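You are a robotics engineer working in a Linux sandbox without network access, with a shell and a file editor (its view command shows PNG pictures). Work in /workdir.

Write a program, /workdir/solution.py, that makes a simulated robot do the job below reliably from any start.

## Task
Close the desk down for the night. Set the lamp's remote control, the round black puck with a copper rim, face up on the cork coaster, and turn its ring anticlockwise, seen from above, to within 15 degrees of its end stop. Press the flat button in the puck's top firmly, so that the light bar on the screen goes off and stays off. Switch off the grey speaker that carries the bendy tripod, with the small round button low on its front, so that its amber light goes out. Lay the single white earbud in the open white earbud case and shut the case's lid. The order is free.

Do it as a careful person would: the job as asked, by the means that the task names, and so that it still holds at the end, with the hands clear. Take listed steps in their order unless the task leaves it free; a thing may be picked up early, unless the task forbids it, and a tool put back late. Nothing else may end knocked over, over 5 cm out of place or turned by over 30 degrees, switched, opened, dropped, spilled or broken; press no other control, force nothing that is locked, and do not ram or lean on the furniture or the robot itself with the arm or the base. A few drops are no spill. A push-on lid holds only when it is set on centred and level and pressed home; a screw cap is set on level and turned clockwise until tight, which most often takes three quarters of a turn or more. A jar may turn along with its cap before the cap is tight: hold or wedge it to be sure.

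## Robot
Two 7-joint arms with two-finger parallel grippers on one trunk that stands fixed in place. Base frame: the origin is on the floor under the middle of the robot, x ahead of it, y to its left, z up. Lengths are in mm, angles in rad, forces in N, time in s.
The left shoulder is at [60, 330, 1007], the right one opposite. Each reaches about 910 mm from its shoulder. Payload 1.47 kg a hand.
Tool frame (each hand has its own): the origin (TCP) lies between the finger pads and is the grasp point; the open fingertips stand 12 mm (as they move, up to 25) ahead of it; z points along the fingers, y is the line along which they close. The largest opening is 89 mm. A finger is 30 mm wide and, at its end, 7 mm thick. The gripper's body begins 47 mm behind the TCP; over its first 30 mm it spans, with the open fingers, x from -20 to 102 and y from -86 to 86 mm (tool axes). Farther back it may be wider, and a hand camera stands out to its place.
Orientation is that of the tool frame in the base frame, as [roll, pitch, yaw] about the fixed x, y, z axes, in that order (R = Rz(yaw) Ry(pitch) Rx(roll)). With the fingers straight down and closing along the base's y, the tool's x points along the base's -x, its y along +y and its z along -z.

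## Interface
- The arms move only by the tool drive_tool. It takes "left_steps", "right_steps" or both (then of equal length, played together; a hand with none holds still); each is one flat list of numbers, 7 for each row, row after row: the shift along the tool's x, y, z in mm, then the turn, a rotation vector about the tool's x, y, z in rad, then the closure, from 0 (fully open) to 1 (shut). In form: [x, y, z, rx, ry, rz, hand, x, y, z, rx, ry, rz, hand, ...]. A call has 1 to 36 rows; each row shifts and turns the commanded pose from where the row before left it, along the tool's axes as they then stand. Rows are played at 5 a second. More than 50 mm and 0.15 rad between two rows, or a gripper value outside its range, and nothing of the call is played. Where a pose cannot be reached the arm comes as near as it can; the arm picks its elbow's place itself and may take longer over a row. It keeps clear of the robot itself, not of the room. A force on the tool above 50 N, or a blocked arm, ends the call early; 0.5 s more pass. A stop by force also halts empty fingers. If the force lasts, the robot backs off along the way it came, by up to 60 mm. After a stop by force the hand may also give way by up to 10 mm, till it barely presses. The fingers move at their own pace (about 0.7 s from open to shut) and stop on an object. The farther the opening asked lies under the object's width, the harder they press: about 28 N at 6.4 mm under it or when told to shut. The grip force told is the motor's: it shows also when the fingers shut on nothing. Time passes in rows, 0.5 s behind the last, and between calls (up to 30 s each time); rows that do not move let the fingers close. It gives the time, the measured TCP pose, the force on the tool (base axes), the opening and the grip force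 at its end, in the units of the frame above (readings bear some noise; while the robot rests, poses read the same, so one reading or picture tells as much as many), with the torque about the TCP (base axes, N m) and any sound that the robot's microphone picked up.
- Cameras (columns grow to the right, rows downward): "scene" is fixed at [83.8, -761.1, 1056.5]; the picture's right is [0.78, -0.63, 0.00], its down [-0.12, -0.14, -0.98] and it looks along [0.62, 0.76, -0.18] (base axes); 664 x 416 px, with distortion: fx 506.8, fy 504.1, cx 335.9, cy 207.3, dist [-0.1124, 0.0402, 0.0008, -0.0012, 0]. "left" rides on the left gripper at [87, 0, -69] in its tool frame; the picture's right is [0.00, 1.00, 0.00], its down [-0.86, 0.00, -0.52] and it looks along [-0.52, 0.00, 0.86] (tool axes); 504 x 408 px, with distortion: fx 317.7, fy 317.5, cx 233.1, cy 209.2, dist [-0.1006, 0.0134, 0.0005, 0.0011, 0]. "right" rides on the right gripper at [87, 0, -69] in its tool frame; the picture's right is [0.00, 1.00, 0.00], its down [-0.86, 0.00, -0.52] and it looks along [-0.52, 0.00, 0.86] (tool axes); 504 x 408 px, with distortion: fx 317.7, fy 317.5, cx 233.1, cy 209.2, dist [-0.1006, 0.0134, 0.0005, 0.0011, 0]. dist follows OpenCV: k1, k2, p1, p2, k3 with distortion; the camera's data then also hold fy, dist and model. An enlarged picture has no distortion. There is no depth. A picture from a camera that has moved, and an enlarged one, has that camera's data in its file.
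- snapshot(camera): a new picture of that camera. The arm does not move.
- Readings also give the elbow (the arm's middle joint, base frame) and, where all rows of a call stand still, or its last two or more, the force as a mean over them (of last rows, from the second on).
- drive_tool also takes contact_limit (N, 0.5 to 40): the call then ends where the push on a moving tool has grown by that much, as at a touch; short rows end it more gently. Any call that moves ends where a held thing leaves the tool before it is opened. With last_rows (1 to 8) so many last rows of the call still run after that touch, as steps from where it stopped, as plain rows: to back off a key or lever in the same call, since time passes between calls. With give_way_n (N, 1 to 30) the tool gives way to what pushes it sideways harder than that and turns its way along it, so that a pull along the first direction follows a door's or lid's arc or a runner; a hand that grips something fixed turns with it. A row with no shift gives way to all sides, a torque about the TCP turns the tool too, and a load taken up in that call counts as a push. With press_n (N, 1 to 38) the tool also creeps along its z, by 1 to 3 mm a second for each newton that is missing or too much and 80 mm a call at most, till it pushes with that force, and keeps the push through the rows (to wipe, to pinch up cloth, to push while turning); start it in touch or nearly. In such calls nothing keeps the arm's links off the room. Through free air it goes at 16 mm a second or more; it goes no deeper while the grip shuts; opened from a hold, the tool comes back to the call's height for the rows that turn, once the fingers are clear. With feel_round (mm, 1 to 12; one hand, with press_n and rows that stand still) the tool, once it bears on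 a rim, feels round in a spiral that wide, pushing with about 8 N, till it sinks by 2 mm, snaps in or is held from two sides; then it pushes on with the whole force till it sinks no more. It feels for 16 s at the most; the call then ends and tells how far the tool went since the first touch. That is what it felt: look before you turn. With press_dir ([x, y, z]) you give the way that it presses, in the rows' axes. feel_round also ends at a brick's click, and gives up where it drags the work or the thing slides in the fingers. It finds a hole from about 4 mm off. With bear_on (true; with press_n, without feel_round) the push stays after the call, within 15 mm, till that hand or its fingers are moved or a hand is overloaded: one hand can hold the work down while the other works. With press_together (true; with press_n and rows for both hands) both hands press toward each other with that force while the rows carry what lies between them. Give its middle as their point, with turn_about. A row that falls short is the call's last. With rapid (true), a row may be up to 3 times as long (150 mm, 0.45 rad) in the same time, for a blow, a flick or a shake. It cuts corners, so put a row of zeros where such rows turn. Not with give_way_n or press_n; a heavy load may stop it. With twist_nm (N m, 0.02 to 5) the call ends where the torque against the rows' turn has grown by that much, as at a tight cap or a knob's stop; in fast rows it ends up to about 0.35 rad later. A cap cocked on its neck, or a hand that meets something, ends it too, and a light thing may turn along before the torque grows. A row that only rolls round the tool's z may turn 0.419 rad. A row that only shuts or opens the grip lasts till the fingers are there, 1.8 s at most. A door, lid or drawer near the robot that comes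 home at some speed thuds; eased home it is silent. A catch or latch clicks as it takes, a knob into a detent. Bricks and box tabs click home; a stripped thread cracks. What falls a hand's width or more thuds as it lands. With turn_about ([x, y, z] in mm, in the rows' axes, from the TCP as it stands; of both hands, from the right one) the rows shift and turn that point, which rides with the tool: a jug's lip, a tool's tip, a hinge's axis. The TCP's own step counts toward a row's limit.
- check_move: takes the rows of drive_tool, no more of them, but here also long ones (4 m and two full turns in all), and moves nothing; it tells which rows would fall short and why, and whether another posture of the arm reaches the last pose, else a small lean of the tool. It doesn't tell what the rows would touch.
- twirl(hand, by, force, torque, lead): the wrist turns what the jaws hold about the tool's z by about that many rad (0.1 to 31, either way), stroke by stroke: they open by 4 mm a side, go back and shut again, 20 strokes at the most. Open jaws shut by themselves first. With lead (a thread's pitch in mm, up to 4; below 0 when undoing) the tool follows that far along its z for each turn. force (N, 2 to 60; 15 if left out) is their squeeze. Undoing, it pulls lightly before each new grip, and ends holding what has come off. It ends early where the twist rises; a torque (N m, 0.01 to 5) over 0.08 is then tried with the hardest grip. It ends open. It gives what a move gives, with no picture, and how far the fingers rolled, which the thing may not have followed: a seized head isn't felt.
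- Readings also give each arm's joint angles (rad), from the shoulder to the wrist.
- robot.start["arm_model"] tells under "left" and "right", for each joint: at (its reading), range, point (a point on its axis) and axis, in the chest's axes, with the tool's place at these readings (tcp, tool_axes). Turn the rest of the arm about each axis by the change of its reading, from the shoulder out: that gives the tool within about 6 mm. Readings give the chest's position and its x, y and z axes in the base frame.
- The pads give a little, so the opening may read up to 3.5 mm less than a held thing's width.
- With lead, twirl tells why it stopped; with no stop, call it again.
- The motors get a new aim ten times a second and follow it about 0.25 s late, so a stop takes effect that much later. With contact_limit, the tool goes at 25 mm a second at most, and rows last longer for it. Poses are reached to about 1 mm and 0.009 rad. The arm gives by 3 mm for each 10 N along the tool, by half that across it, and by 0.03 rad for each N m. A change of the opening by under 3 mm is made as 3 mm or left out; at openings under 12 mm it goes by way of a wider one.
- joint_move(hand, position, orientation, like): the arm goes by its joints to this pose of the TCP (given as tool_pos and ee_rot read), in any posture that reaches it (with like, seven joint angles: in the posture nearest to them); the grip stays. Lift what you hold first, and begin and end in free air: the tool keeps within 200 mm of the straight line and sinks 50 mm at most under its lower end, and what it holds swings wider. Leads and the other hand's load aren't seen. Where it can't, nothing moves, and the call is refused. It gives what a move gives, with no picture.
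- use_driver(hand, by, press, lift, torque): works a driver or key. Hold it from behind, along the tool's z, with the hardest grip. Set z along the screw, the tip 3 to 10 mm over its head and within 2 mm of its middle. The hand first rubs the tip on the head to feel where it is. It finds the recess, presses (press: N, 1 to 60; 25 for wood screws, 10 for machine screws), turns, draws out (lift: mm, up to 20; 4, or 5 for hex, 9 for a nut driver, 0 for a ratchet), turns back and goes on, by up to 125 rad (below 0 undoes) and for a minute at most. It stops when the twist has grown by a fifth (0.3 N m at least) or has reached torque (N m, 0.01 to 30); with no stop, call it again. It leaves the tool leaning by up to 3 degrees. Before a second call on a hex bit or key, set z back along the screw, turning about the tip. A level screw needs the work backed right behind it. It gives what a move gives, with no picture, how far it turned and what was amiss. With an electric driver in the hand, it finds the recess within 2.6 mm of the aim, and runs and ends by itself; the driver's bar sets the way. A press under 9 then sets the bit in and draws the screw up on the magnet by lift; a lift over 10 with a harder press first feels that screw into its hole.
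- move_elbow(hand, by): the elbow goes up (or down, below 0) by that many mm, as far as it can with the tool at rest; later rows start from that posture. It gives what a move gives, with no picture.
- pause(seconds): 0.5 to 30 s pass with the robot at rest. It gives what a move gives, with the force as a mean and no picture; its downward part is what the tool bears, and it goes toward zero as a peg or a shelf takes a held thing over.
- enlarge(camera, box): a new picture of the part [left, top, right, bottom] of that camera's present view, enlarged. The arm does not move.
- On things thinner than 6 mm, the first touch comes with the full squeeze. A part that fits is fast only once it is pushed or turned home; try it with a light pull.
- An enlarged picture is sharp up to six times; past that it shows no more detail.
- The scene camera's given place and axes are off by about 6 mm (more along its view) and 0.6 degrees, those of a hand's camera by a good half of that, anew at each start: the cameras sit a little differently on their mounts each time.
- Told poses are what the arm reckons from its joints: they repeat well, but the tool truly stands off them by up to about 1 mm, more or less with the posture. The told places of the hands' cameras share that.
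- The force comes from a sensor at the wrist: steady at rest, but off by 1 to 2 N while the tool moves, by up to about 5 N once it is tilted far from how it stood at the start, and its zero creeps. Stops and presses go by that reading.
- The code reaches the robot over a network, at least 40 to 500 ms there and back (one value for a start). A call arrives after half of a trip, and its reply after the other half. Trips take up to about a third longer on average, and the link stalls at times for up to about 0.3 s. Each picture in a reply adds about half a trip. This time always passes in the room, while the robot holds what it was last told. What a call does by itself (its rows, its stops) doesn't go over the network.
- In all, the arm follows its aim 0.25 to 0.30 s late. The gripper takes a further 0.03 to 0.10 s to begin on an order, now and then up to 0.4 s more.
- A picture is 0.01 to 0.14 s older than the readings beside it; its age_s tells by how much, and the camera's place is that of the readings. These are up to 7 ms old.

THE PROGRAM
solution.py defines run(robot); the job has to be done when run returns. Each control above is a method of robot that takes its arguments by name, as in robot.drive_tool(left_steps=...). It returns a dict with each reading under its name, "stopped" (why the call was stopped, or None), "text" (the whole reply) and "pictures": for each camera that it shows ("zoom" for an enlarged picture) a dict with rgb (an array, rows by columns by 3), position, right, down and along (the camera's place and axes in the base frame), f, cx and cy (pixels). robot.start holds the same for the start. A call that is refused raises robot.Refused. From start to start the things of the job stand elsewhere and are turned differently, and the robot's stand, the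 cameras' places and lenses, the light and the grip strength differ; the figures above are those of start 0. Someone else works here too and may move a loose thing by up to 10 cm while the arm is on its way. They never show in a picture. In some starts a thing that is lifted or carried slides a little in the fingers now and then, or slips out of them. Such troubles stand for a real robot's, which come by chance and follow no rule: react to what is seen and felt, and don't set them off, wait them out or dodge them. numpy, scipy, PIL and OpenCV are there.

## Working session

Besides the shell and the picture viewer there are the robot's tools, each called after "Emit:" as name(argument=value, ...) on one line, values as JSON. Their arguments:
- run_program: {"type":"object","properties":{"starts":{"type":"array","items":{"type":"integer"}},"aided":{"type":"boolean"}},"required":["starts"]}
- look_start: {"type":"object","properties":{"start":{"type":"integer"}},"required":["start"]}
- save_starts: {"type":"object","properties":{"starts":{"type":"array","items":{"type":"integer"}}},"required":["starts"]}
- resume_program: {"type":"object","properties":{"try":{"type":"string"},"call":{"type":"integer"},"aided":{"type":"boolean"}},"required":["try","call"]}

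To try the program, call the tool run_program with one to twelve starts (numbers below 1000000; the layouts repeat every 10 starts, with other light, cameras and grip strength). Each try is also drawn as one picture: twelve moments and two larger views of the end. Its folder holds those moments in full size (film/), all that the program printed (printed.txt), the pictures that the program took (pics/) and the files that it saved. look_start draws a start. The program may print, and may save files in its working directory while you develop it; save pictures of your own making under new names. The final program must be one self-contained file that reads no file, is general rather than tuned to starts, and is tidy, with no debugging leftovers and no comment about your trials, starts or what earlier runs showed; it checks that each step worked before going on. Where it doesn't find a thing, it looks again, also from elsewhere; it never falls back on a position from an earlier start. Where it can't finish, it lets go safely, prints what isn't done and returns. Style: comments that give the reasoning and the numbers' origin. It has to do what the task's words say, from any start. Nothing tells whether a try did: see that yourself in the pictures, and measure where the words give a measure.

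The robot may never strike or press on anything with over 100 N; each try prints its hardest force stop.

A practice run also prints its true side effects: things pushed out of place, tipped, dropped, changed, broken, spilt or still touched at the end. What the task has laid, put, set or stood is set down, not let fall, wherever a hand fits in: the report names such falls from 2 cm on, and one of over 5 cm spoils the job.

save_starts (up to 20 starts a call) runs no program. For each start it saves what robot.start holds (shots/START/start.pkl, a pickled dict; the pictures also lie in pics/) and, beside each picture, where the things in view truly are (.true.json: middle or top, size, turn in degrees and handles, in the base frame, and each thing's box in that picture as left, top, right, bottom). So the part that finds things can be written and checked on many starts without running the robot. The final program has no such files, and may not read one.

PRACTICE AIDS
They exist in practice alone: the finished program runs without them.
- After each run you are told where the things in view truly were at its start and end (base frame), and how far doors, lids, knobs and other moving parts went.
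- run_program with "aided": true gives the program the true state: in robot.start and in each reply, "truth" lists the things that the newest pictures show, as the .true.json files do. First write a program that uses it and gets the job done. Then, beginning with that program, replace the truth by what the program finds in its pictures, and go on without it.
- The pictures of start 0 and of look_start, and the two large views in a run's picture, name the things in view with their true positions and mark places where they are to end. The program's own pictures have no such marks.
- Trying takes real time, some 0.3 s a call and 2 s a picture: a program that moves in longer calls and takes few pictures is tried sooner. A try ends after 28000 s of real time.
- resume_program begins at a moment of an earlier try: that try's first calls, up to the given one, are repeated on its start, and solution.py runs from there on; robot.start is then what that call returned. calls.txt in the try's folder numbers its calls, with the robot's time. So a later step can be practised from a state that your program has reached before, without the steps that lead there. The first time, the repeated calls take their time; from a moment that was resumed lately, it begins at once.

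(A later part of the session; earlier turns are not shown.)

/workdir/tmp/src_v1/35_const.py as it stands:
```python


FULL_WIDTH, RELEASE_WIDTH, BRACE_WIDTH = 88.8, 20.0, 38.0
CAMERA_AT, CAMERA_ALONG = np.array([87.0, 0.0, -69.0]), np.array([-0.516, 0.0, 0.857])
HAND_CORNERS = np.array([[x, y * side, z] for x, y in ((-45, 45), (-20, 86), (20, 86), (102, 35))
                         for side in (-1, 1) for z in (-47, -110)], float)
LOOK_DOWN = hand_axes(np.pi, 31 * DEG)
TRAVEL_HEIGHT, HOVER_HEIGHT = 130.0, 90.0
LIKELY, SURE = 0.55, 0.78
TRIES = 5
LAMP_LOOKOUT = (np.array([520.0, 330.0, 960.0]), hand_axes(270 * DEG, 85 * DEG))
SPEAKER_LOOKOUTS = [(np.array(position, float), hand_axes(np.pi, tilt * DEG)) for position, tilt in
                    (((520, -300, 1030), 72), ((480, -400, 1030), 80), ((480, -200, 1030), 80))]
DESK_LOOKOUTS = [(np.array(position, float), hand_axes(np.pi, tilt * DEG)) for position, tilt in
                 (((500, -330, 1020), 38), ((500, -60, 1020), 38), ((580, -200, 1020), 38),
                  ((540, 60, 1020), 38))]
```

View /workdir/tmp/m.png

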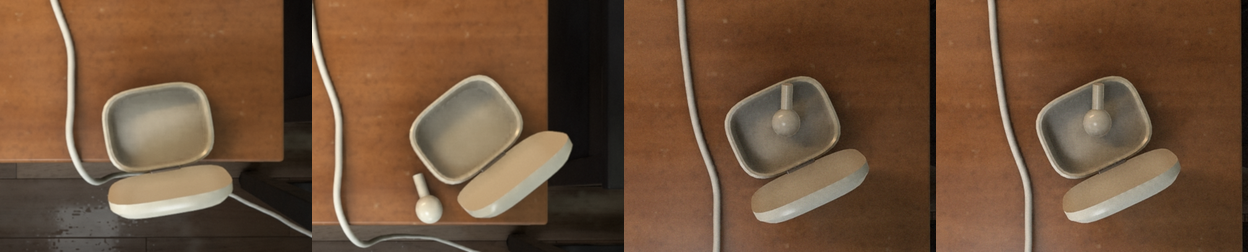

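```bash
cd /workdir && wc -l tmp/src/*.py && cat tmp/src/00_head.py tmp/src/10_camera.py tmp/src/20_vision.py
```

```text
   18 tmp/src/00_head.py
  177 tmp/src/10_camera.py
  204 tmp/src/20_vision.py
   75 tmp/src/25_readings.py
  166 tmp/src/30_hand.py
   23 tmp/src/35_const.py
  574 tmp/src/40_job.py
 1237 total
"""Close the desk down: earbud into its case and the lid shut, speaker off, the lamp's remote
onto the coaster, its ring to the stop, and the light bar off.

Things are found by laying the outlines of simple solids on the edges in the hand camera's
pictures. The last millimetres of every move are made by feel. Each step first looks whether
it is done and acts only if it is not, so the same code checks the result and tries again.
Lengths are in mm, angles in rad, and places in the robot's base frame.
"""
import itertools
from collections import namedtuple

import cv2
import numpy as np
from scipy.optimize import least_squares, minimize
from scipy.spatial.transform import Rotation

DEG = np.pi / 180
UP = np.array([0.0, 0.0, 1.0])


# ---------------------------------------------------------------- geometry

def unit(angle):
    """Level unit vector at this bearing."""
    return np.array([np.cos(angle), np.sin(angle), 0.0])


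def about_z(angle):
    return Rotation.from_rotvec(UP * angle).as_matrix()


def wrap(angle):
    return (angle + np.pi) % (2 * np.pi) - np.pi


def at_height(point, z):
    return np.array([point[0], point[1], z], float)


def gap(a, b):
    """Level distance between two points."""
    return float(np.hypot(a[0] - b[0], a[1] - b[1]))


def circle(radius, z=0.0, count=36):
    t = np.linspace(0, 2 * np.pi, count, endpoint=False)
    return np.c_[radius * np.cos(t), radius * np.sin(t), np.full(count, z)]


# ---------------------------------------------------------------- the gripper's shape
# In the tool frame, from the robot's description and from pictures of the gripper.

FULL_WIDTH = 88.8                       # the opening reads this at closure 0
CAMERA_AT, CAMERA_ALONG = np.array([87.0, 0.0, -69.0]), np.array([-0.516, 0.0, 0.857])
BODY_CORNERS = np.array([[x, y * side, z] for x, y in ((-45, 45), (-20, 86), (20, 86), (102, 35))
                         for side in (-1, 1) for z in (-47, -110)], float)
# A row is the distance behind the fingertip, and the half breadth and the thickness there.
FINGER_PROFILE = np.array([[0, 15, 7], [30, 15, 11], [46, 19, 18], [61, 19, 33], [72, 19, 40]])


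def hand_axes(heading, tilt=0.0, toward=0.0):
    """Tool axes with the fingers down and the camera looking along `heading`; the
    fingers are then swung up by `tilt` toward the bearing `toward`."""
    swing = Rotation.from_rotvec(unit(toward - np.pi / 2) * tilt).as_matrix()
    return swing @ about_z(heading) @ np.diag([-1.0, 1.0, -1.0])


def tip_reach(width):
    """How far the fingertips stand ahead of the TCP. They swing on 54.7 mm links,
    from the stated 12 mm when open to nearly 25 mm."""
    return np.sqrt(54.7 ** 2 - (width / 2 - 9.4) ** 2) - 30.0


def finger_solids(width):
    """The fingers, each as two convex pieces."""
    return [np.array([[x * breadth, side * (width / 2 + y * thickness), tip_reach(width) - back]
                      for back, breadth, thickness in piece for x in (-1, 1) for y in (0, 1)])
            for side in (-1, 1) for piece in (FINGER_PROFILE[:3], FINGER_PROFILE[2:])]


def finger_room(points, position, heading, width):
    """The level distance from these points to the upright hand's fingers, taken as one
    block that widens upward. It holds for the way down as well."""
    local = (points - position) @ about_z(heading)
    above = local[:, 2] + tip_reach(width)
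    breadth, thickness = (np.interp(above, FINGER_PROFILE[:, 0], FINGER_PROFILE[:, k])
                          for k in (1, 2))
    along, across = np.abs(local[:, 0]) - breadth, np.abs(local[:, 1]) - width / 2 - thickness
    distance = np.where((along > 0) & (across > 0), np.hypot(along, across),
                        np.maximum(along, across))
    return distance[above > -3].min(initial=50.0)


# ---------------------------------------------------------------- pictures

class View:
    """A picture with its camera. `mount` corrects the told camera pose (shift in mm and
    rotation vector, in the camera's axes); `hidden` are solids that block the sight."""

    def __init__(self, picture, mount=np.zeros(6), hidden=()):
        self.rgb = np.asarray(picture['rgb'])[..., :3]
        self.told = (np.array(picture['position'], float),
                     np.array([picture[k] for k in ('right', 'down', 'along')], float).T)
        self.focal = np.array([picture['f'], picture.get('fy', picture['f'])], float)
        self.centre = np.array([picture['cx'], picture['cy']], float)
        self.dist = np.array(picture.get('dist', [0] * 5), float)
        self.hidden = hidden
        self.remount(mount)

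    def remount(self, mount):
        position, axes = self.told
        self.position = position + axes @ mount[:3]
        self.axes = axes @ Rotation.from_rotvec(mount[3:]).as_matrix()
        self.free = np.ones(self.rgb.shape[:2], np.float32)
        for solid in self.hidden:
            cv2.fillConvexPoly(self.free, cv2.convexHull(np.int32(self.project(solid))), 0)

    def project(self, points):
        local = (np.asarray(points, float) - self.position) @ self.axes
        depth = np.maximum(local[..., 2], 1.0)
        x, y = (np.clip(local[..., k] / depth, -3, 3) for k in (0, 1))
        k1, k2, p1, p2, k3 = self.dist
        r2 = x * x + y * y
        radial = 1 + r2 * (k1 + r2 * (k2 + r2 * k3))
        bent = np.stack([x * radial + 2 * p1 * x * y + p2 * (r2 + 2 * x * x),
                         y * radial + 2 * p2 * x * y + p1 * (r2 + 2 * y * y)], -1)
        return bent * self.focal + self.centre

    def sights(self, pixels):
        """Unit lines of sight of these pixels, in the camera's axes."""
        bent = (np.reshape(pixels, (-1, 1, 2)) - self.centre) / self.focal
        flat = cv2.undistortPoints(bent, np.eye(3), self.dist)[:, 0]
        rays = np.c_[flat, np.ones(len(flat))]
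        return rays / np.linalg.norm(rays, axis=1, keepdims=True)

    def scale(self, point):
        """Pixels per mm at this point."""
        return self.focal[0] / max((point - self.position) @ self.axes[:, 2], 1.0)

    def visible(self, pixels):
        return sample(self.free, pixels) > 0.99


def sample(image, pixels):
    """Values of a float image at an array of pixels; zero outside the picture."""
    pixels = np.asarray(pixels, np.float32)
    grid = pixels.reshape(-1, pixels.shape[-2], 2)
    values = cv2.remap(image, grid, None, cv2.INTER_LINEAR)
    return values.reshape(pixels.shape[:-1] + image.shape[2:])


def closest_approach(first, first_rays, second, second_rays):
    """For pairs of rays from two points: the angle by which they miss each other, and
    the point where they pass."""
    base = second - first
    normal = np.cross(first_rays, second_rays)
    size = np.maximum(np.linalg.norm(normal, axis=1), 1e-6)
    reach = np.sum(np.cross(base, second_rays) * normal, axis=1) / size ** 2
    miss = np.sum(base * normal, axis=1) / size / np.maximum(reach, 50.0)
    return miss, first + first_rays * reach[:, None]


def calibrate(views):
    """Find how the hand camera truly sits: the mount correction that makes the lines of
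    sight to the same features meet. Also gives those features' places."""
    sift = cv2.SIFT_create(1500, contrastThreshold=0.02)
    features = []
    for view in views:
        grey = cv2.cvtColor(view.rgb, cv2.COLOR_RGB2GRAY)
        keys, codes = sift.detectAndCompute(grey, np.uint8(view.free))
        # OpenCV's SIFT reports places a quarter of a pixel too far right and down.
        features.append((view.sights(np.array([k.pt for k in keys]) - 0.25), codes))
    pairs = []
    for i, j in itertools.combinations(range(len(views)), 2):
        matches = cv2.BFMatcher().knnMatch(features[i][1], features[j][1], k=2)
        good = [(a.queryIdx, a.trainIdx) for a, b in matches if a.distance < 0.75 * b.distance]
        if good:
            mine, theirs = np.transpose(good)
            pairs.append((i, features[i][0][mine], j, features[j][0][theirs]))

    def meet(mount):
        turn = Rotation.from_rotvec(mount[3:]).as_matrix()
        poses = [(p + axes @ mount[:3], (axes @ turn).T) for p, axes in (v.told for v in views)]
        found = [closest_approach(poses[i][0], a @ poses[i][1], poses[j][0], b @ poses[j][1])
                 for i, a, j, b in pairs]
        return [np.concatenate(part) for part in zip(*found)]

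    # The stated mounting error (3 to 4 mm, 0.35 degrees in all) serves as the prior.
    spread = np.array([2.0] * 3 + [0.2 * DEG] * 3)
    mount = np.zeros(6)
    for gate in (0.03, 0.008, 0.004):
        kept = np.abs(meet(mount)[0]) < gate
        mount = least_squares(lambda m: np.r_[meet(m)[0][kept] / (gate / 2), m / spread],
                              mount, x_scale=spread, loss='soft_l1').x
    return mount, meet(mount)[1][kept]


# ---------------------------------------------------------------- shapes
# Each thing is a set of convex solids, in mm, with z up from the surface it lies on.
# The sizes are those of the things themselves, read off rectified close-ups.

PUCK_RADIUS, PUCK_HEIGHT, RING_FOOT = 36.5, 32.0, 16.0
PUCK_BODY = np.vstack([circle(PUCK_RADIUS, z, 72) for z in (0, PUCK_HEIGHT)])
COASTER_RADIUS, COASTER_HEIGHT = 50.0, 6.0
TRAY_HALF = np.array([22.2, 28.5])      # toward the front, along the hinge
TRAY_HEIGHT, LID_THICKNESS, LID_OPEN = 13.5, 9.0, 100 * DEG
HINGE = np.array([-22.0, 0.0, TRAY_HEIGHT])
BUD_HALF_LENGTH, BALL_OFFSET, BALL_WIDTH = 14.3, 6.3, 14.6


def rounded_box(half, z):
    """The case's outline, a superellipse."""
    ring = circle(1.0, count=40)[:, :2]
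    return np.c_[half * np.sign(ring) * np.abs(ring) ** 0.56, np.full(len(ring), z)]


def case_solids(lid_angle):
    """Tray and lid, x toward the front. Both have a straight wall and a bevelled back."""
    def shell(*layers):
        return np.vstack([rounded_box(TRAY_HALF - inset, TRAY_HEIGHT + z) for inset, z in layers])
    lid = shell((0, 0.3), (0, 5), (3.7, LID_THICKNESS))
    return [shell((0, 0), (1.5, -6.5), (4.5, -TRAY_HEIGHT)),
            Rotation.from_euler('y', -lid_angle).apply(lid - HINGE) + HINGE]


def earbud_solids():
    """Ball and stem, x along the stem."""
    ball = np.vstack([circle(np.cos(a), np.sin(a), 24) for a in np.arange(-60, 90, 20) * DEG])
    stem = circle(2.8, count=12)[:, ::-1]
    return [ball * [7.8, BALL_WIDTH / 2, 5.5] + [-BALL_OFFSET, 0, 5.5],
            np.vstack([stem + [x, 0, 5.0] for x in (-2.0, BUD_HALF_LENGTH)])]


def speaker_solids():
    """The dark parts of the speaker's grey front: button, indicator strip and woofer.
    The origin is the button's top, x points into the speaker and y to its left."""
    def disc(radius, x, y, z):
        return circle(radius)[:, ::-1] + [x, y, z]
    return [np.vstack([disc(6.3, x, 0, 0) for x in (0, 5.5)]),
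            np.vstack([disc(3.0, 5.2, y, z) for y in (23.5, 120.0) for z in (-4.2, 4.2)]),
            disc(61.0, 5.0, 60.0, 88.0)]


# channel: the colour in which the thing stands out best (blue parts white from wood and
#   red print; red parts copper and cork from black).
# contrast: the step in log brightness that makes a clear edge; 0.4 is half as bright again.
#   It is below zero for a thing that is darker than what surrounds it.
# level: the height of the main outline. turns: how many yaws a search has to try.
Shape = namedtuple('Shape', 'name solids channel contrast level radius turns')
CASE = Shape('earbud case', case_solids(LID_OPEN), 2, 0.4, TRAY_HEIGHT, 48, 24)
SHUT_CASE = Shape('shut case', [np.vstack(case_solids(0.0))], 2, 0.4, TRAY_HEIGHT, 36, 24)
EARBUD = Shape('earbud', earbud_solids(), 2, 0.4, 5.5, 16, 18)
EARBUD_ON_WHITE = EARBUD._replace(contrast=0.2)     # only its own shadow outlines it there
PUCK = Shape('puck', [circle(33.0, PUCK_HEIGHT)], 0, -0.4, PUCK_HEIGHT, 38, 1)
COASTER = Shape('coaster', [np.vstack([circle(COASTER_RADIUS, z) for z in (0, COASTER_HEIGHT)])],
                0, 0.4, COASTER_HEIGHT, 52, 1)
SPEAKER = Shape('speaker', speaker_solids(), 1, -0.4, 0.0, 80, 41)
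SPEAKER_LIGHT = np.array([5.0, 117.5, 0.0])


class Found(namedtuple('Found', 'shape position yaw score')):
    """A thing at a place. The score is the share of its outline that shows as an edge."""

    def place(self, points):
        return self.position + np.asarray(points, float) @ about_z(self.yaw).T

    def solids(self):
        return [self.place(solid) for solid in self.shape.solids]


# ---------------------------------------------------------------- finding things

def tone(view, channel, blur):
    """One colour on a log scale, so that contrasts hold in any light and colour cast."""
    return np.log(cv2.GaussianBlur(view.rgb[..., channel].astype(np.float32), (0, 0), blur) + 12)


def edge_vote(shape, inner, outer):
    """From -1 to 1. More than a clear edge counts for little, so that a whole faint outline
    beats a few glaring lines."""
    return np.tanh((inner - outer) / shape.contrast)


def outline(point_sets, count):
    """Points and outward normals along the joint outline of 2-D convex sets."""
    rims = []
    for points in point_sets:
        hull = cv2.convexHull(np.float32(points))[:, 0]
        hull = np.vstack([hull, hull[:1]])
        run = np.r_[0, np.cumsum(np.linalg.norm(np.diff(hull, axis=0), axis=1))]
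        at = np.linspace(0, run[-1], count, endpoint=False)
        rim = np.c_[np.interp(at, run, hull[:, 0]), np.interp(at, run, hull[:, 1])]
        along = np.roll(rim, -1, 0) - np.roll(rim, 1, 0)
        along /= np.linalg.norm(along, axis=1, keepdims=True) + 1e-9
        rims.append((rim, along[:, ::-1] * [1, -1], run[-1] / count))
    parts = []
    for k, (rim, normals, _) in enumerate(rims):
        bare = np.ones(count, bool)
        for other, facing, spacing in rims[:k] + rims[k + 1:]:
            bare &= (rim @ facing.T - np.sum(other * facing, 1)).max(1) > spacing / 2
        parts.append((rim[bare], normals[bare]))
    return [np.concatenate(part) for part in zip(*parts)]


def across_outline(view, image, found, reach):
    """The image `reach` pixels inside and outside a thing's outline, where that is in sight."""
    rim, normals = outline([view.project(s) for s in found.solids()], 48)
    across = np.stack([rim - normals * reach, rim + normals * reach])
    return sample(image, across)[:, view.visible(across).all(0)]


def fit(views, found, reaches, in_depth=False):
    """Shift and turn a thing until its outline lies on the edges in these views, first
    with a long reach (mm) and then with a short one. Its height stays, unless in_depth."""
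    free = [0, 1] + [2] * in_depth + [3] * (found.shape.turns > 1)

    def moved(start, change):
        full = np.zeros(4)
        full[free] = change
        return start._replace(position=start.position + full[:3],
                              yaw=wrap(start.yaw + full[3] / (0.6 * start.shape.radius)))

    for reach in reaches:
        spans = [max(reach * view.scale(found.position), 1.3) for view in views]
        images = [tone(v, found.shape.channel, 0.5 * s) for v, s in zip(views, spans)]

        def misfit(change):
            tried = moved(found, change)
            votes = edge_vote(found.shape, *np.hstack(
                [across_outline(v, image, tried, s) for v, image, s in zip(views, images, spans)]))
            # An outline that is mostly out of sight proves little.
            return -votes.sum() / max(len(votes), 20 * len(found.shape.solids))

        simplex = np.vstack([np.zeros(len(free)), np.eye(len(free)) * reach])
        best = minimize(misfit, simplex[0], method='Nelder-Mead',
                        options=dict(initial_simplex=simplex, xatol=reach / 15, fatol=0.003))
        found = moved(found, best.x)._replace(score=-best.fun)
    return found


def peaks(score, spacing, count):
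    """Row and column of the highest local maxima."""
    highest = cv2.dilate(score, np.ones((2 * spacing + 1,) * 2, np.uint8))
    rows, columns = np.nonzero((score >= highest) & (score > 0))
    order = np.argsort(-score[rows, columns])[:count]
    return zip(rows[order], columns[order])


def search(view, shape, floor, near, span, count=4):
    """The likeliest places of a thing that lies at height `floor` within `span` of `near`,
    best first. The view is laid flat as a map, over which the outline is slid and turned."""
    cell = 1.0 if shape.radius < 40 else 2.0
    margin = int(shape.radius / cell) + 8
    size = 2 * int(span / cell) + 1
    ticks = (np.arange(size + 2 * margin) - margin - size // 2) * cell
    east, north = np.meshgrid(near[0] + ticks, near[1] + ticks, indexing='ij')
    pixels = view.project(np.dstack([east, north, np.full_like(east, floor + shape.level)]))
    blur = 0.7 * cell * view.scale(at_height(near, floor))
    chart = sample(tone(view, shape.channel, blur), pixels)
    chart[~view.visible(pixels)] = np.nan
    # A part that stands up, like the lid, has no fixed outline on the map.
    flat = [solid[:, :2] for solid in shape.solids if solid[:, 2].max() < shape.level + 15]
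    rim, normals = outline(flat, 32 // len(flat))
    sides = np.stack([rim / cell - 1.5 * normals, rim / cell + 1.5 * normals], 1)
    yaws = np.arange(shape.turns) * 2 * np.pi / shape.turns
    scores = np.zeros((shape.turns, size, size), np.float32)
    for score, yaw in zip(scores, yaws):
        for pair in np.int32(np.round(sides @ about_z(yaw)[:2, :2].T)) + margin:
            vote = edge_vote(shape, *(chart[a:a + size, b:b + size] for a, b in pair))
            score += np.where(np.isnan(vote), 0, vote)
    flips = (0.0,) if len(flat) == len(shape.solids) else np.arange(4) * np.pi / 2
    guesses = [Found(shape, at_height(near[:2] + ticks[[a + margin, b + margin]], floor),
                     yaws[scores[:, a, b].argmax()] + flip, 0.0)
               for a, b in peaks(scores.max(0), int(10 / cell), count) for flip in flips]
    return sorted((fit([view], g, (3.0, 1.5)) for g in guesses), key=lambda f: -f.score)


def search_speaker(view):
    """The likeliest place of the speaker. Each small dark spot is tried as its button, at
    every distance and yaw, and judged by whether strip and woofer then show as well."""
    image = tone(view, SPEAKER.channel, 1.0)
    spots = np.max([np.min([np.roll(image, np.int32(np.round(step[:2])), (0, 1))
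                            for step in circle(radius, count=12)], 0) - image
                    for radius in (6, 9, 13)], 0) * view.free
    rim, normals = outline([solid[:, 1:] for solid in SPEAKER.solids], 24)
    sides = np.stack([np.c_[np.full(len(rim), 5.0), rim + way * normals] for way in (-3, 3)])
    yaws = np.linspace(-60, 60, SPEAKER.turns) * DEG
    turned = np.stack([sides @ about_z(yaw).T for yaw in yaws])
    guesses = []
    for row, column in peaks(spots, 5, 20):
        ray = view.axes @ view.sights([column, row])[0]
        places = view.position + np.geomspace(180, 700, 60)[:, None] * ray
        pixels = view.project(places[:, None, None, None] + turned)
        values = sample(image, pixels)
        votes = edge_vote(SPEAKER, values[:, :, 0], values[:, :, 1]) * view.visible(pixels).all(2)
        a, b = np.unravel_index(votes.mean(2).argmax(), votes.shape[:2])
        guesses.append(Found(SPEAKER, places[a], yaws[b], votes[a, b].mean()))
    guesses.sort(key=lambda f: -f.score)
    return [fit([view], guess, (3.0, 1.5), in_depth=True) for guess in guesses[:2]]
```

```bash
cd /workdir && cat tmp/src/25_readings.py tmp/src/30_hand.py tmp/src/35_const.py
```

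```text
# ---------------------------------------------------------------- reading states

def desk_top(points):
    """The height of the desk top and its near right corner: the level, well above the floor,
    that the largest area of features shares (by count, the keyboard would win)."""
    cells = {}
    for point in points[points[:, 2] > 400]:
        cells.setdefault((point[0] // 30, point[1] // 30), []).append(point[2])
    levels = np.array([np.median(cell) for cell in cells.values()])
    alike = np.abs(levels[:, None] - levels) < 4
    height = np.median(levels[alike[alike.sum(1).argmax()]])
    return height, points[np.abs(points[:, 2] - height) < 5, :2].min(0)


def faintly_shows(view, found):
    """Whether the colour changes in any way along most of a thing's outline, give or take
    3 mm. From behind, the glossy lid mirrors the wood and is hardly brighter than it."""
    reach = 2.0 * view.scale(found.position)
    image = np.dstack([tone(view, channel, 0.4 * reach) for channel in range(3)])
    for shift in (np.zeros(3), *circle(1.5, count=6), *circle(3.0, count=8)):
        inner, outer = across_outline(view, image, found._replace(position=found.position + shift),
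                                      reach)
        if np.sum(np.linalg.norm(inner - outer, axis=1) > 0.2) > 0.75 * max(len(inner), 20):
            return True
    return False


def ring_travel(view, puck):
    """How far the ring can still turn anticlockwise, up to a half turn; None if the puck's
    face does not show. The ring carries a white mark, 23 to 31 mm from the middle, and the
    button a word that stays with the base. At the end stop the mark is in line with it."""
    image = tone(view, 1, 0.8)
    top = puck.position + UP * PUCK_HEIGHT
    spokes = np.stack([top + circle(radius, count=360) for radius in (25, 27, 29)])
    around = sample(image, view.project(spokes)).mean(0)
    # Against its own flanks, since the lamp's glare lies broadly on the ring.
    mark = around - np.maximum(np.roll(around, 8), np.roll(around, -8))
    ticks = np.arange(-9, 9.1, 0.25)
    spots = ticks[:, None] + 1j * ticks
    patch = sample(image, view.project(top + np.dstack([spots.real, spots.imag, 0 * spots.real])))
    ink = cv2.morphologyEx(patch, cv2.MORPH_TOPHAT, np.ones((17, 17), np.uint8))
    ink = np.maximum(ink - 0.4 * ink.max(), 0) * (np.abs(spots) < 9)
    spots -= np.average(spots, weights=ink + 1e-9)
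    moment = np.sum(ink * spots ** 2)
    if mark.max() < 0.25 or abs(moment) <= 0.5 * np.sum(ink * np.abs(spots) ** 2):
        return None
    pointer = np.angle(np.sum(np.maximum(mark - mark.max() / 2, 0)
                              * np.exp(1j * np.arange(360) * DEG)))
    line = np.angle(moment) / 2 - 3 * DEG    # the L's foot and the T's bar skew the word LIGHT
    # A reading just short of zero is the stop, not a half turn to go.
    return (line - pointer + 10 * DEG) % np.pi - 10 * DEG


def speaker_lit(view, speaker):
    """Lit, the indicator is brighter than the grey front above it; out, it is nearly black."""
    patch = SPEAKER_LIGHT + circle(1.5, count=8)[:, ::-1]
    light, front = sample(tone(view, 0, 1.0),
                          view.project(speaker.place([patch, patch + UP * 16]))).mean(1)
    return light > front


def dark_streak(lit, now):
    """The length in pixels of the longest streak above the camera's level that glowed in the
    view `lit` and is dark `now`. The light bar's strip is the only such thing up there."""
    before, after = (tone(view, 0, 0.7) for view in (lit, now))
    rows, columns = np.indices(before.shape)
    rays = lit.sights(np.dstack([columns, rows])) @ lit.axes.T
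    overhead = rays[:, 2].reshape(before.shape) > 0.1
    fall = before - after
    fall -= np.median(fall[overhead])        # the camera sets its own exposure
    gone = np.uint8(overhead & (fall > 0.3) & (before > np.log(150)))
    _, _, boxes, _ = cv2.connectedComponentsWithStats(cv2.dilate(gone, np.ones((5, 5), np.uint8)))
    return np.hypot(boxes[1:, 2], boxes[1:, 3]).max(initial=0)


# ---------------------------------------------------------------- the hands

# A leaning hand gains its reach only while it leans within this angle of straight outward.
OUTWARD = 31 * DEG


class Hitch(Exception):
    """Something did not go as planned; the message tells what."""


class Hand:
    """One arm with its gripper and camera. Poses are (TCP position, tool axes)."""

    def __init__(self, robot, side):
        self.robot, self.side = robot, side
        self.told = dict(robot.start)
        self.joints = {k: np.array(v, float) for k, v in robot.start['arm_model'][side].items()}
        self.chest = np.array(robot.start['chest position'], float)
        self.chest_axes = np.array(robot.start['chest axes'], float).T
        self.shoulder = self.chest + self.chest_axes @ self.joints['point'][0]
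        self.mount = np.zeros(6)
        self.closure = 0.0
        self.stopped = None
        self.clicked = False

    @property
    def position(self):
        return np.array(self.told[self.side + '_tool_pos'], float)

    @property
    def axes(self):
        return Rotation.from_euler('xyz', self.told[self.side + '_ee_rot']).as_matrix()

    @property
    def width(self):
        return self.told[self.side + '_width']

    @property
    def holding(self):
        return self.closure == 1.0 and self.width > 4

    def note(self, reply):
        self.told.update(reply)
        self.stopped = reply['stopped']
        self.clicked |= 'click' in str(reply.get('heard'))
        return reply

    # -- seeing

    def look(self, hidden=()):
        picture = self.note(self.robot.snapshot(camera=self.side))['pictures'][self.side]
        fingers = [self.position + s @ self.axes.T for s in finger_solids(self.width)]
        return View(picture, self.mount, fingers + list(hidden))

    def look_closer(self, view, point, radius):
        """An enlarged picture of what lies within `radius` of a point in the present view."""
        size = np.array(view.rgb.shape[1::-1])
        half = np.minimum(radius * view.scale(point) / size[1], 0.5) * size
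        middle = np.clip(view.project(point), half, size - half)
        box = [int(v) for v in np.r_[middle - half, middle + half]]
        picture = self.robot.enlarge(camera=self.side, box=box)['pictures']['zoom']
        return View(picture, self.mount, view.hidden)

    # -- moving

    def play(self, rows, **options):
        """Play rows of shift and turn, until one call is stopped."""
        for first in range(0, len(rows), 36):
            steps = [float(v) for row in rows[first:first + 36] for v in (*row, self.closure)]
            self.note(self.robot.drive_tool(**{self.side + '_steps': steps}, **options))
            if self.stopped:
                break

    def follow(self, poses, step=35.0, **options):
        """Go in straight lines through these poses, by `step` mm a row at most."""
        rows, (position, axes) = [], (self.position, self.axes)
        for goal, goal_axes in poses:
            turn = Rotation.from_matrix(axes.T @ goal_axes).as_rotvec()
            distance, angle = np.linalg.norm(goal - position), np.linalg.norm(turn)
            count = int(max(distance / step, angle / 0.13)) + 1     # a row may turn 0.15 rad
            for k in range(count):
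                now = axes @ Rotation.from_rotvec(turn * k / count).as_matrix()
                rows.append(np.r_[now.T @ (goal - position), turn] / count)
            position, axes = goal, goal_axes
        self.play(rows, **options)

    def is_at(self, position, axes, tolerance):
        turn = Rotation.from_matrix(self.axes.T @ axes).magnitude()
        return np.linalg.norm(self.position - position) < tolerance and turn < tolerance * 0.015

    def move(self, position, axes=None, step=35.0):
        """Go straight to a pose. Rows count from the commanded pose, which a push leaves
        off the true one, so what remains is made up in a second go."""
        axes = self.axes if axes is None else axes
        for _ in range(3):
            self.follow([(position, axes)], step)
            if self.stopped:
                raise Hitch(f'the arm was stopped: {self.stopped}')
            if self.is_at(position, axes, 1.3):
                return
        if not self.is_at(position, axes, 4.0):
            raise Hitch('a place is out of reach')

    def feel(self, goal, limit, step):
        """Go toward `goal` until something pushes back by `limit` N; True if it did. A stop
        acts 0.25 s late, so short rows keep the touch light (2 mm rows: 8 N at most)."""
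        self.follow([(goal, self.axes)], step, contact_limit=limit)
        return bool(self.stopped)

    def open_to(self, width):
        closure = float(np.clip(1 - width / FULL_WIDTH, 0, 1))
        if closure != self.closure:
            self.closure = closure
            self.play([np.zeros(6)])

    def forward(self, angles):
        """The tool pose at these joint angles."""
        joints, turn, shift = self.joints, np.eye(3), np.zeros(3)
        turns = Rotation.from_rotvec(joints['axis'] * (angles - joints['at'])[:, None]).as_matrix()
        for point, own in zip(joints['point'], turns):
            shift = shift + turn @ (point - own @ point)
            turn = turn @ own
        return (self.chest + self.chest_axes @ (turn @ joints['tcp'] + shift),
                self.chest_axes @ turn @ joints['tool_axes'].T)

    def bearing(self, position):
        return np.arctan2(*(position - self.shoulder)[1::-1])

    def posture(self, position, axes):
        """Joint angles for a pose, with the elbow up, untwisted and away from the limits."""
        low, high = self.joints['range'].T

        def cost(q):
            reached, reached_axes = self.forward(q)
            turn = Rotation.from_matrix(reached_axes.T @ axes).as_rotvec()
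            cramped = np.maximum(0, np.maximum(q - high, low - q) + 0.4)
            return np.r_[(reached - position) / 2, 200 * turn, q[2], 0.3 * q[4], 3 * cramped]

        swing = self.bearing(position) * np.sign(self.joints['axis'][0][2])
        return min((least_squares(cost, [swing, 0.4, 0, 1.6, 0, 0.8, roll], bounds=(low, high))
                    for roll in (-2, 0, 2)), key=lambda r: r.cost).x

    def swing(self, position, axes):
        """Change to a pose by the joints, which leaves the arm in a known, roomy posture.
        The tool's way is not straight, so both ends have to be in free air."""
        try:
            self.note(self.robot.joint_move(
                hand=self.side, position=position.tolist(),
                orientation=Rotation.from_matrix(axes).as_euler('xyz').tolist(),
                like=self.posture(position, axes).tolist()))
        except self.robot.Refused:
            self.move(position, axes)
        if self.stopped:
            raise Hitch(f'the arm was stopped: {self.stopped}')

    def roll(self, position, heading):
        """The wrist's roll for an upright hand: zero with the camera on the far side."""
        return wrap(heading - self.bearing(position) - np.pi)

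    def lean(self, position):
        """How far the hand has to lean outward to work at a place. By the arm's model it
        reaches 711 mm from the shoulder when upright, and some 210 mm more for each rad."""
        distance = gap(position, self.shoulder)
        return min((distance - 700) / 210, 0.55) if distance > 711 else 0.0


# ---------------------------------------------------------------- the job

# Heights of the TCP over the mat. The open lid stands 57 mm tall and the fingertips 25 mm
# under the TCP; a move by the joints may also sink by 50 mm.
HOVER_HEIGHT, TRAVEL_HEIGHT = 90.0, 130.0
# Scores of an outline. In a close-up a thing scores about 0.9 and clutter under 0.5; from
# afar the two lie closer, so there a match is only a lead for a closer look.
LIKELY, SURE = 0.55, 0.72
# Openings: 3 mm clear on either side of the earbud's ball; across the speaker's corner.
RELEASE_WIDTH, BRACE_WIDTH = 20.0, 38.0
# A step takes one or two turns of acting and one of checking; the rest is for mishaps.
TURNS = 9

# The camera looks 31 degrees off the fingers, so at this tilt it looks straight down.
LOOK_DOWN = hand_axes(np.pi, 31 * DEG)
# Poses to look from, in the free air at shoulder height before the robot.
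LAMP_LOOKOUT = (np.array([520.0, 330.0, 960.0]), hand_axes(270 * DEG, 85 * DEG))
SPEAKER_LOOKOUTS = [(np.array([x, y, 1030.0]), hand_axes(np.pi, tilt * DEG))
                    for x, y, tilt in ((520, -300, 72), (480, -400, 80), (480, -200, 80))]
DESK_LOOKOUTS = [(np.array([x, y, 1020.0]), hand_axes(np.pi, 38 * DEG))
                 for x, y in ((500, -330), (500, -60), (580, -200), (540, 60))]
```

```bash
cd /workdir && sed -n 1,300p tmp/src/40_job.py
```

```text
def cheapest(choices, failure):
    """The choice with the lowest cost out of (cost, choice) pairs."""
    if not choices:
        raise Hitch(failure)
    return min(choices, key=lambda pair: pair[0])[1]


class Job:
    """The right hand does the work; the left one only holds its camera on the light bar.
    A step returns True if its look shows it done. Otherwise it acts once, or raises Hitch."""

    def __init__(self, robot):
        self.robot = robot
        self.hand, self.watcher = Hand(robot, 'right'), Hand(robot, 'left')
        self.mat = self.corner = None   # the desk mat's height; the desk's near right corner
        self.speaker = None
        self.speaker_views = []         # earlier views that still show it where it stands
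        self.known = {}                 # the last sighting of each loose thing
        self.close_up = None            # the enlarged view behind the last sighting
        self.doubted = set()            # things that seemed to have moved at their last check
        self.load, self.trail = None, []        # what the fingers took, and its way since
        self.lid_down = self.ring_turned = False
        self.lit_bar = None             # the watcher's view before the last press

    def see_through(self, step):
        """Repeat a step until it finds itself done. Gives None, or why it is not done."""
        for _ in range(TURNS):
            reason = 'it did not hold'
            for action in (step, self.get_clear):
                try:
                    if action():
                        return None
                except (Hitch, self.robot.Refused) as hitch:
                    reason = str(hitch)
                    debug('HITCH', reason)
        return reason

    # -- getting about

    def headroom(self, position, axes):
        """How far the hand stays in front of the speaker, and of the screen, which stands
        some 60 mm farther back than the speaker's button."""
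        offsets = position + BODY_CORNERS @ axes.T - self.speaker.position
        return -max((offsets @ unit(self.speaker.yaw)).max(), offsets[:, 0].max() - 60)

    def fits(self, position, heading):
        """Whether the upright hand can stand here: the last joint ends at 175 degrees."""
        return (abs(self.hand.roll(position, heading)) < 155 * DEG
                and self.headroom(position, hand_axes(heading)) > 12)

    def free_air(self, position):
        """The nearest place where the hand can turn over without meeting anything: its
        body sweeps some 130 mm round the TCP."""
        return np.array([min(position[0], self.speaker.position[0] - 150), position[1],
                         max(position[2], self.mat + TRAVEL_HEIGHT)])

    def travel(self, position, axes):
        """Take the empty hand to a pose at hover height or above."""
        hand = self.hand
        if hand.is_at(position, axes, 2.0):
            return
        if Rotation.from_matrix(hand.axes.T @ axes).magnitude() > 0.1:
            leave = self.free_air(hand.position)
            if not hand.is_at(leave, hand.axes, 10.0):
                hand.follow([(at_height(hand.position, leave[2]), hand.axes), (leave, hand.axes)])
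            hand.swing(self.free_air(position), axes)
        hand.move(position, axes)

    def hover(self, position, axes, opening, over):
        """Stand above a pose and take a last look at the thing that it is for, as someone
        may have moved it."""
        self.travel(at_height(position, self.mat + HOVER_HEIGHT), axes)
        self.hand.open_to(opening)
        again = fit([self.hand.look()], over, (2.5, 1.5))
        debug('still there', again, gap(again.position, over.position))
        self.confirm(over, again.score > LIKELY and gap(again.position, over.position) < 6)

    def confirm(self, found, seen):
        """Start afresh if a thing is not seen where it was. It may just be hidden from this
        side, so such a doubt counts only once in a row."""
        name = found.shape.name
        if not seen and name not in self.doubted:
            self.doubted.add(name)
            raise Hitch(f'the {name} has moved')
        self.doubted.discard(name)

    def lower(self, position):
        """Go down through what should be free air. The force reads up to 2 N off in motion."""
        if self.hand.feel(position, 4, 4):
            raise Hitch('something is in the way of the fingers')

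    def take(self, found, narrowest, widest):
        """Shut the fingers on a thing, and check by their opening that they have it."""
        hand, opening = self.hand, self.hand.width
        hand.open_to(0)
        debug('take', found.shape.name, hand.width, hand.position)
        if not narrowest < hand.width < widest:
            hand.open_to(opening)
            raise Hitch(f'the fingers missed the {found.shape.name}')
        self.load, self.trail = found, [(hand.position, hand.axes)]

    def carry(self, poses):
        hand, self.trail = self.hand, poses
        hand.follow(poses, 15)
        debug('carried', hand.width, hand.stopped, hand.position)
        if hand.stopped or not hand.holding:
            raise Hitch(f'the {self.load.shape.name} slipped or met something on the way')
        hand.move(*poses[-1])

    def set_down(self, opening):
        """Lower the held thing until something bears it, and open the fingers."""
        hand = self.hand
        hand.feel(at_height(hand.position, self.mat + 15), 2.5, 1.5)
        debug('set down', hand.position, hand.width, hand.stopped)
        # If it is the fingers that touch, they must not drag as they open.
        hand.follow([(hand.position + UP * 1.2, hand.axes)])
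        hand.open_to(opening)

    def get_clear(self):
        """End a turn: a thing that is still held goes back the way it came; the hand rises."""
        hand = self.hand
        if self.load:
            hand.play([np.zeros(6)] * 2)        # if it has slipped out, the fingers shut meanwhile
            if hand.holding:
                reached = np.argmin([gap(position, hand.position) + np.abs(axes - hand.axes).sum()
                                     for position, axes in self.trail])
                hand.follow(self.trail[reached::-1], 15)
                self.set_down(hand.width + 10)
            self.known[self.load.shape.name] = self.load._replace(
                position=at_height(hand.position, self.load.position[2]))
            self.load = None
        if self.mat and hand.position[2] < self.mat + HOVER_HEIGHT:
            hand.follow([(at_height(hand.position, self.mat + HOVER_HEIGHT), hand.axes)], 15)

    def stand_back(self):
        self.travel(*DESK_LOOKOUTS[0])
        return True

    # -- finding things

    def survey(self):
        """Look the desk over, and from the same pictures learn how the camera sits."""
        hand = self.hand
        # The left hand first gets out from over the desk's middle, with its fingers shut.
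        self.watcher.closure = 1.0
        self.watcher.move(LAMP_LOOKOUT[0] + [-90, 0, 140])
        self.watcher.swing(*LAMP_LOOKOUT)
        views = []
        for pose in (SPEAKER_LOOKOUTS[0], *DESK_LOOKOUTS[:2]):
            hand.swing(*pose)
            views.append(hand.look())
        self.recalibrate(views)
        self.find_speaker(views[0])
        # Views from both sides and from close above tell the mount's shift from its turn.
        # They face the desk between the shoulders' middle and the right arm, before the speaker.
        middle = np.array([self.speaker.position[0] - 160, -140, self.mat])
        for heading in (100 * DEG, 260 * DEG):
            axes = hand_axes(heading, 12 * DEG)
            self.travel(middle - axes @ (CAMERA_AT + 290 * CAMERA_ALONG), axes)
            views.append(hand.look())
        views += [self.look_down(middle + [-20, side, 0]) for side in (110, -20, -130)]
        self.recalibrate(views)
        self.speaker = fit(self.speaker_views, self.speaker, (3.0, 1.5), in_depth=True)
        for shape in (CASE, EARBUD, COASTER, PUCK):
            leads = [found for view in views[1:3] for found in self.scan(view, shape)]
            if leads:
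                self.known[shape.name] = max(leads, key=lambda found: found.score)
        # The features lie on mat and desk alike; the puck's sharp rim tells the mat's own height.
        if PUCK.name in self.known:
            puck = fit(views[1:], self.known[PUCK.name], (2.0, 1.0), in_depth=True)
            if puck.score > SURE and abs(puck.position[2] - self.mat) < 6:
                self.mat = puck.position[2]
        debug('survey', self.mat, *self.known.values())
        return True

    def recalibrate(self, views):
        self.hand.mount, points = calibrate(views)
        self.mat, self.corner = desk_top(points)
        for view in views:
            view.remount(self.hand.mount)

    def find_speaker(self, view):
        """The speaker with the tripod stands at the desk's right end, and the lookouts face
        that end, so that its twin on the left is out of the picture."""
        for pose in (*SPEAKER_LOOKOUTS[1:], None):
            found = max(search_speaker(view), key=lambda f: f.score)
            if found.score > SURE:
                self.speaker, self.speaker_views = found, [view]
                return
            if pose:
                self.hand.swing(*pose)
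                view = self.hand.look()
        raise Hitch('the speaker was not found')

    def floor(self, shape, position):
        """The height of what a thing lies on. The case is mostly on the bare desk, 3 mm
        under the mat; from straight above, that little changes nothing."""
        coaster = self.known.get(COASTER.name)
        if shape is not COASTER and coaster and gap(position, coaster.position) < COASTER_RADIUS:
            return self.mat + COASTER_HEIGHT
        return self.mat - 3 * (shape is CASE or shape is SHUT_CASE)

    def scan(self, view, shape):
        """The likely places of a thing anywhere in a view of the desk."""
        sight = view.axes[:, 2]
        middle = view.position + sight * (self.mat - view.position[2]) / sight[2]
        return [found for found in search(view, shape, self.mat, middle, 260)
                if found.score > LIKELY]

    def look_down(self, point, hidden=()):
        """A view from straight above a point, or as near to that as there is room. From
        235 mm it takes in 150 mm to every side, and the fingers stay above hover height."""
        position = at_height(point, self.mat + 235) - LOOK_DOWN @ CAMERA_AT
        position[0] -= max(0, 30 - self.headroom(position, LOOK_DOWN))
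        self.travel(position, LOOK_DOWN)
        self.hand.open_to(FULL_WIDTH)
        return self.hand.look(hidden)

    def inspect(self, shape, near, hidden=()):
        """The thing's exact place if it lies within 130 mm of `near`, which covers being
        moved by 10 cm; else None. It is measured from nearly straight above."""
        for _ in range(2):
            view = self.look_down(near, hidden)
            found = max(search(view, shape, self.floor(shape, near), near, 130),
                        key=lambda f: f.score, default=None)
            if not found or found.score < LIKELY:
                return None
            near, offset = found.position, gap(found.position, near)
            if offset < 40:
                break
        self.close_up = self.hand.look_closer(view, near + UP * shape.level, shape.radius + 16)
        found = found._replace(position=at_height(near, self.floor(shape, near)))
        found = fit([self.close_up], found, (2.0, 0.8))
        debug('inspect', found)
        if found.score < SURE:
            return None
        self.known[shape.name] = found
        return found

    def locate(self, shape, hidden=()):
        """Find a thing afresh: where it was last seen, then from each lookout in turn."""
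        def leads():
            if shape.name in self.known:
                yield self.known[shape.name]
            for pose in DESK_LOOKOUTS:
                self.travel(*pose)
                self.hand.open_to(FULL_WIDTH)
                yield from self.scan(self.hand.look(hidden), shape)[:2]

        for lead in leads():
            found = self.inspect(shape, lead.position, hidden)
            if found:
                return found
        raise Hitch(f'the {shape.name} was not found')

    def obstacles(self, *shapes):
        """Points all over those of these things that have been seen."""
        return np.vstack([np.zeros((0, 3))] + [
            self.known[shape.name].place(solid) for shape in shapes if shape.name in self.known
            for solid in ([PUCK_BODY] if shape is PUCK else shape.solids)])

    # -- the earbud

    def put_earbud_away(self):
        # From above a shut case looks much like a bare tray, so the touch has to agree.
        if self.lid_down and self.inspect(SHUT_CASE, self.known[CASE.name].position):
            del self.known[CASE.name]
            return True
        case = self.locate(CASE)
        if self.earbud_in_tray(case):
            self.shut_lid(case)
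        else:
            self.lay_earbud(case)
        return False

    def earbud_in_tray(self, case):
        """Whether the close-up of the case shows the earbud within the tray's walls. Its
        ball stands 3 mm higher there, on the tray's floor."""
        for bud in search(self.close_up, EARBUD_ON_WHITE, case.position[2] + 3, case.position, 18):
            bud = fit([self.close_up], bud, (0.8,))
            local = (np.vstack(bud.solids()) - case.position) @ about_z(case.yaw)
            debug('in tray', bud, np.abs(local[:, :2]).max(0)) if bud.score > 0.5 else None
            if bud.score > LIKELY and np.all(np.abs(local[:, :2]) < TRAY_HALF - 1):
                return True
        return False

    def lay_earbud(self, case):
        hand = self.hand
        bud = self.locate(EARBUD)
        grip, heading, opening = self.plan_pinch(bud)
        release, release_heading = self.plan_release(case, (bud.position - grip) @ unit(heading))
        route = self.plan_route(grip, heading, release, release_heading)
        debug('route', len(route), [np.round(p[:2]).tolist() for p, _ in route[::max(1, len(route) // 4)]], route[-1][0], heading / DEG, release_heading / DEG)
        self.hover(grip, hand_axes(heading), opening, bud)
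        # The fingertips feel for the surface and rise a little, so as not to scrape it.
        self.lower(grip + UP * 10)
        hand.feel(grip - UP * 8, 2.5, 1.5)
        hand.follow([(hand.position + UP * 1.5, hand.axes)])
```

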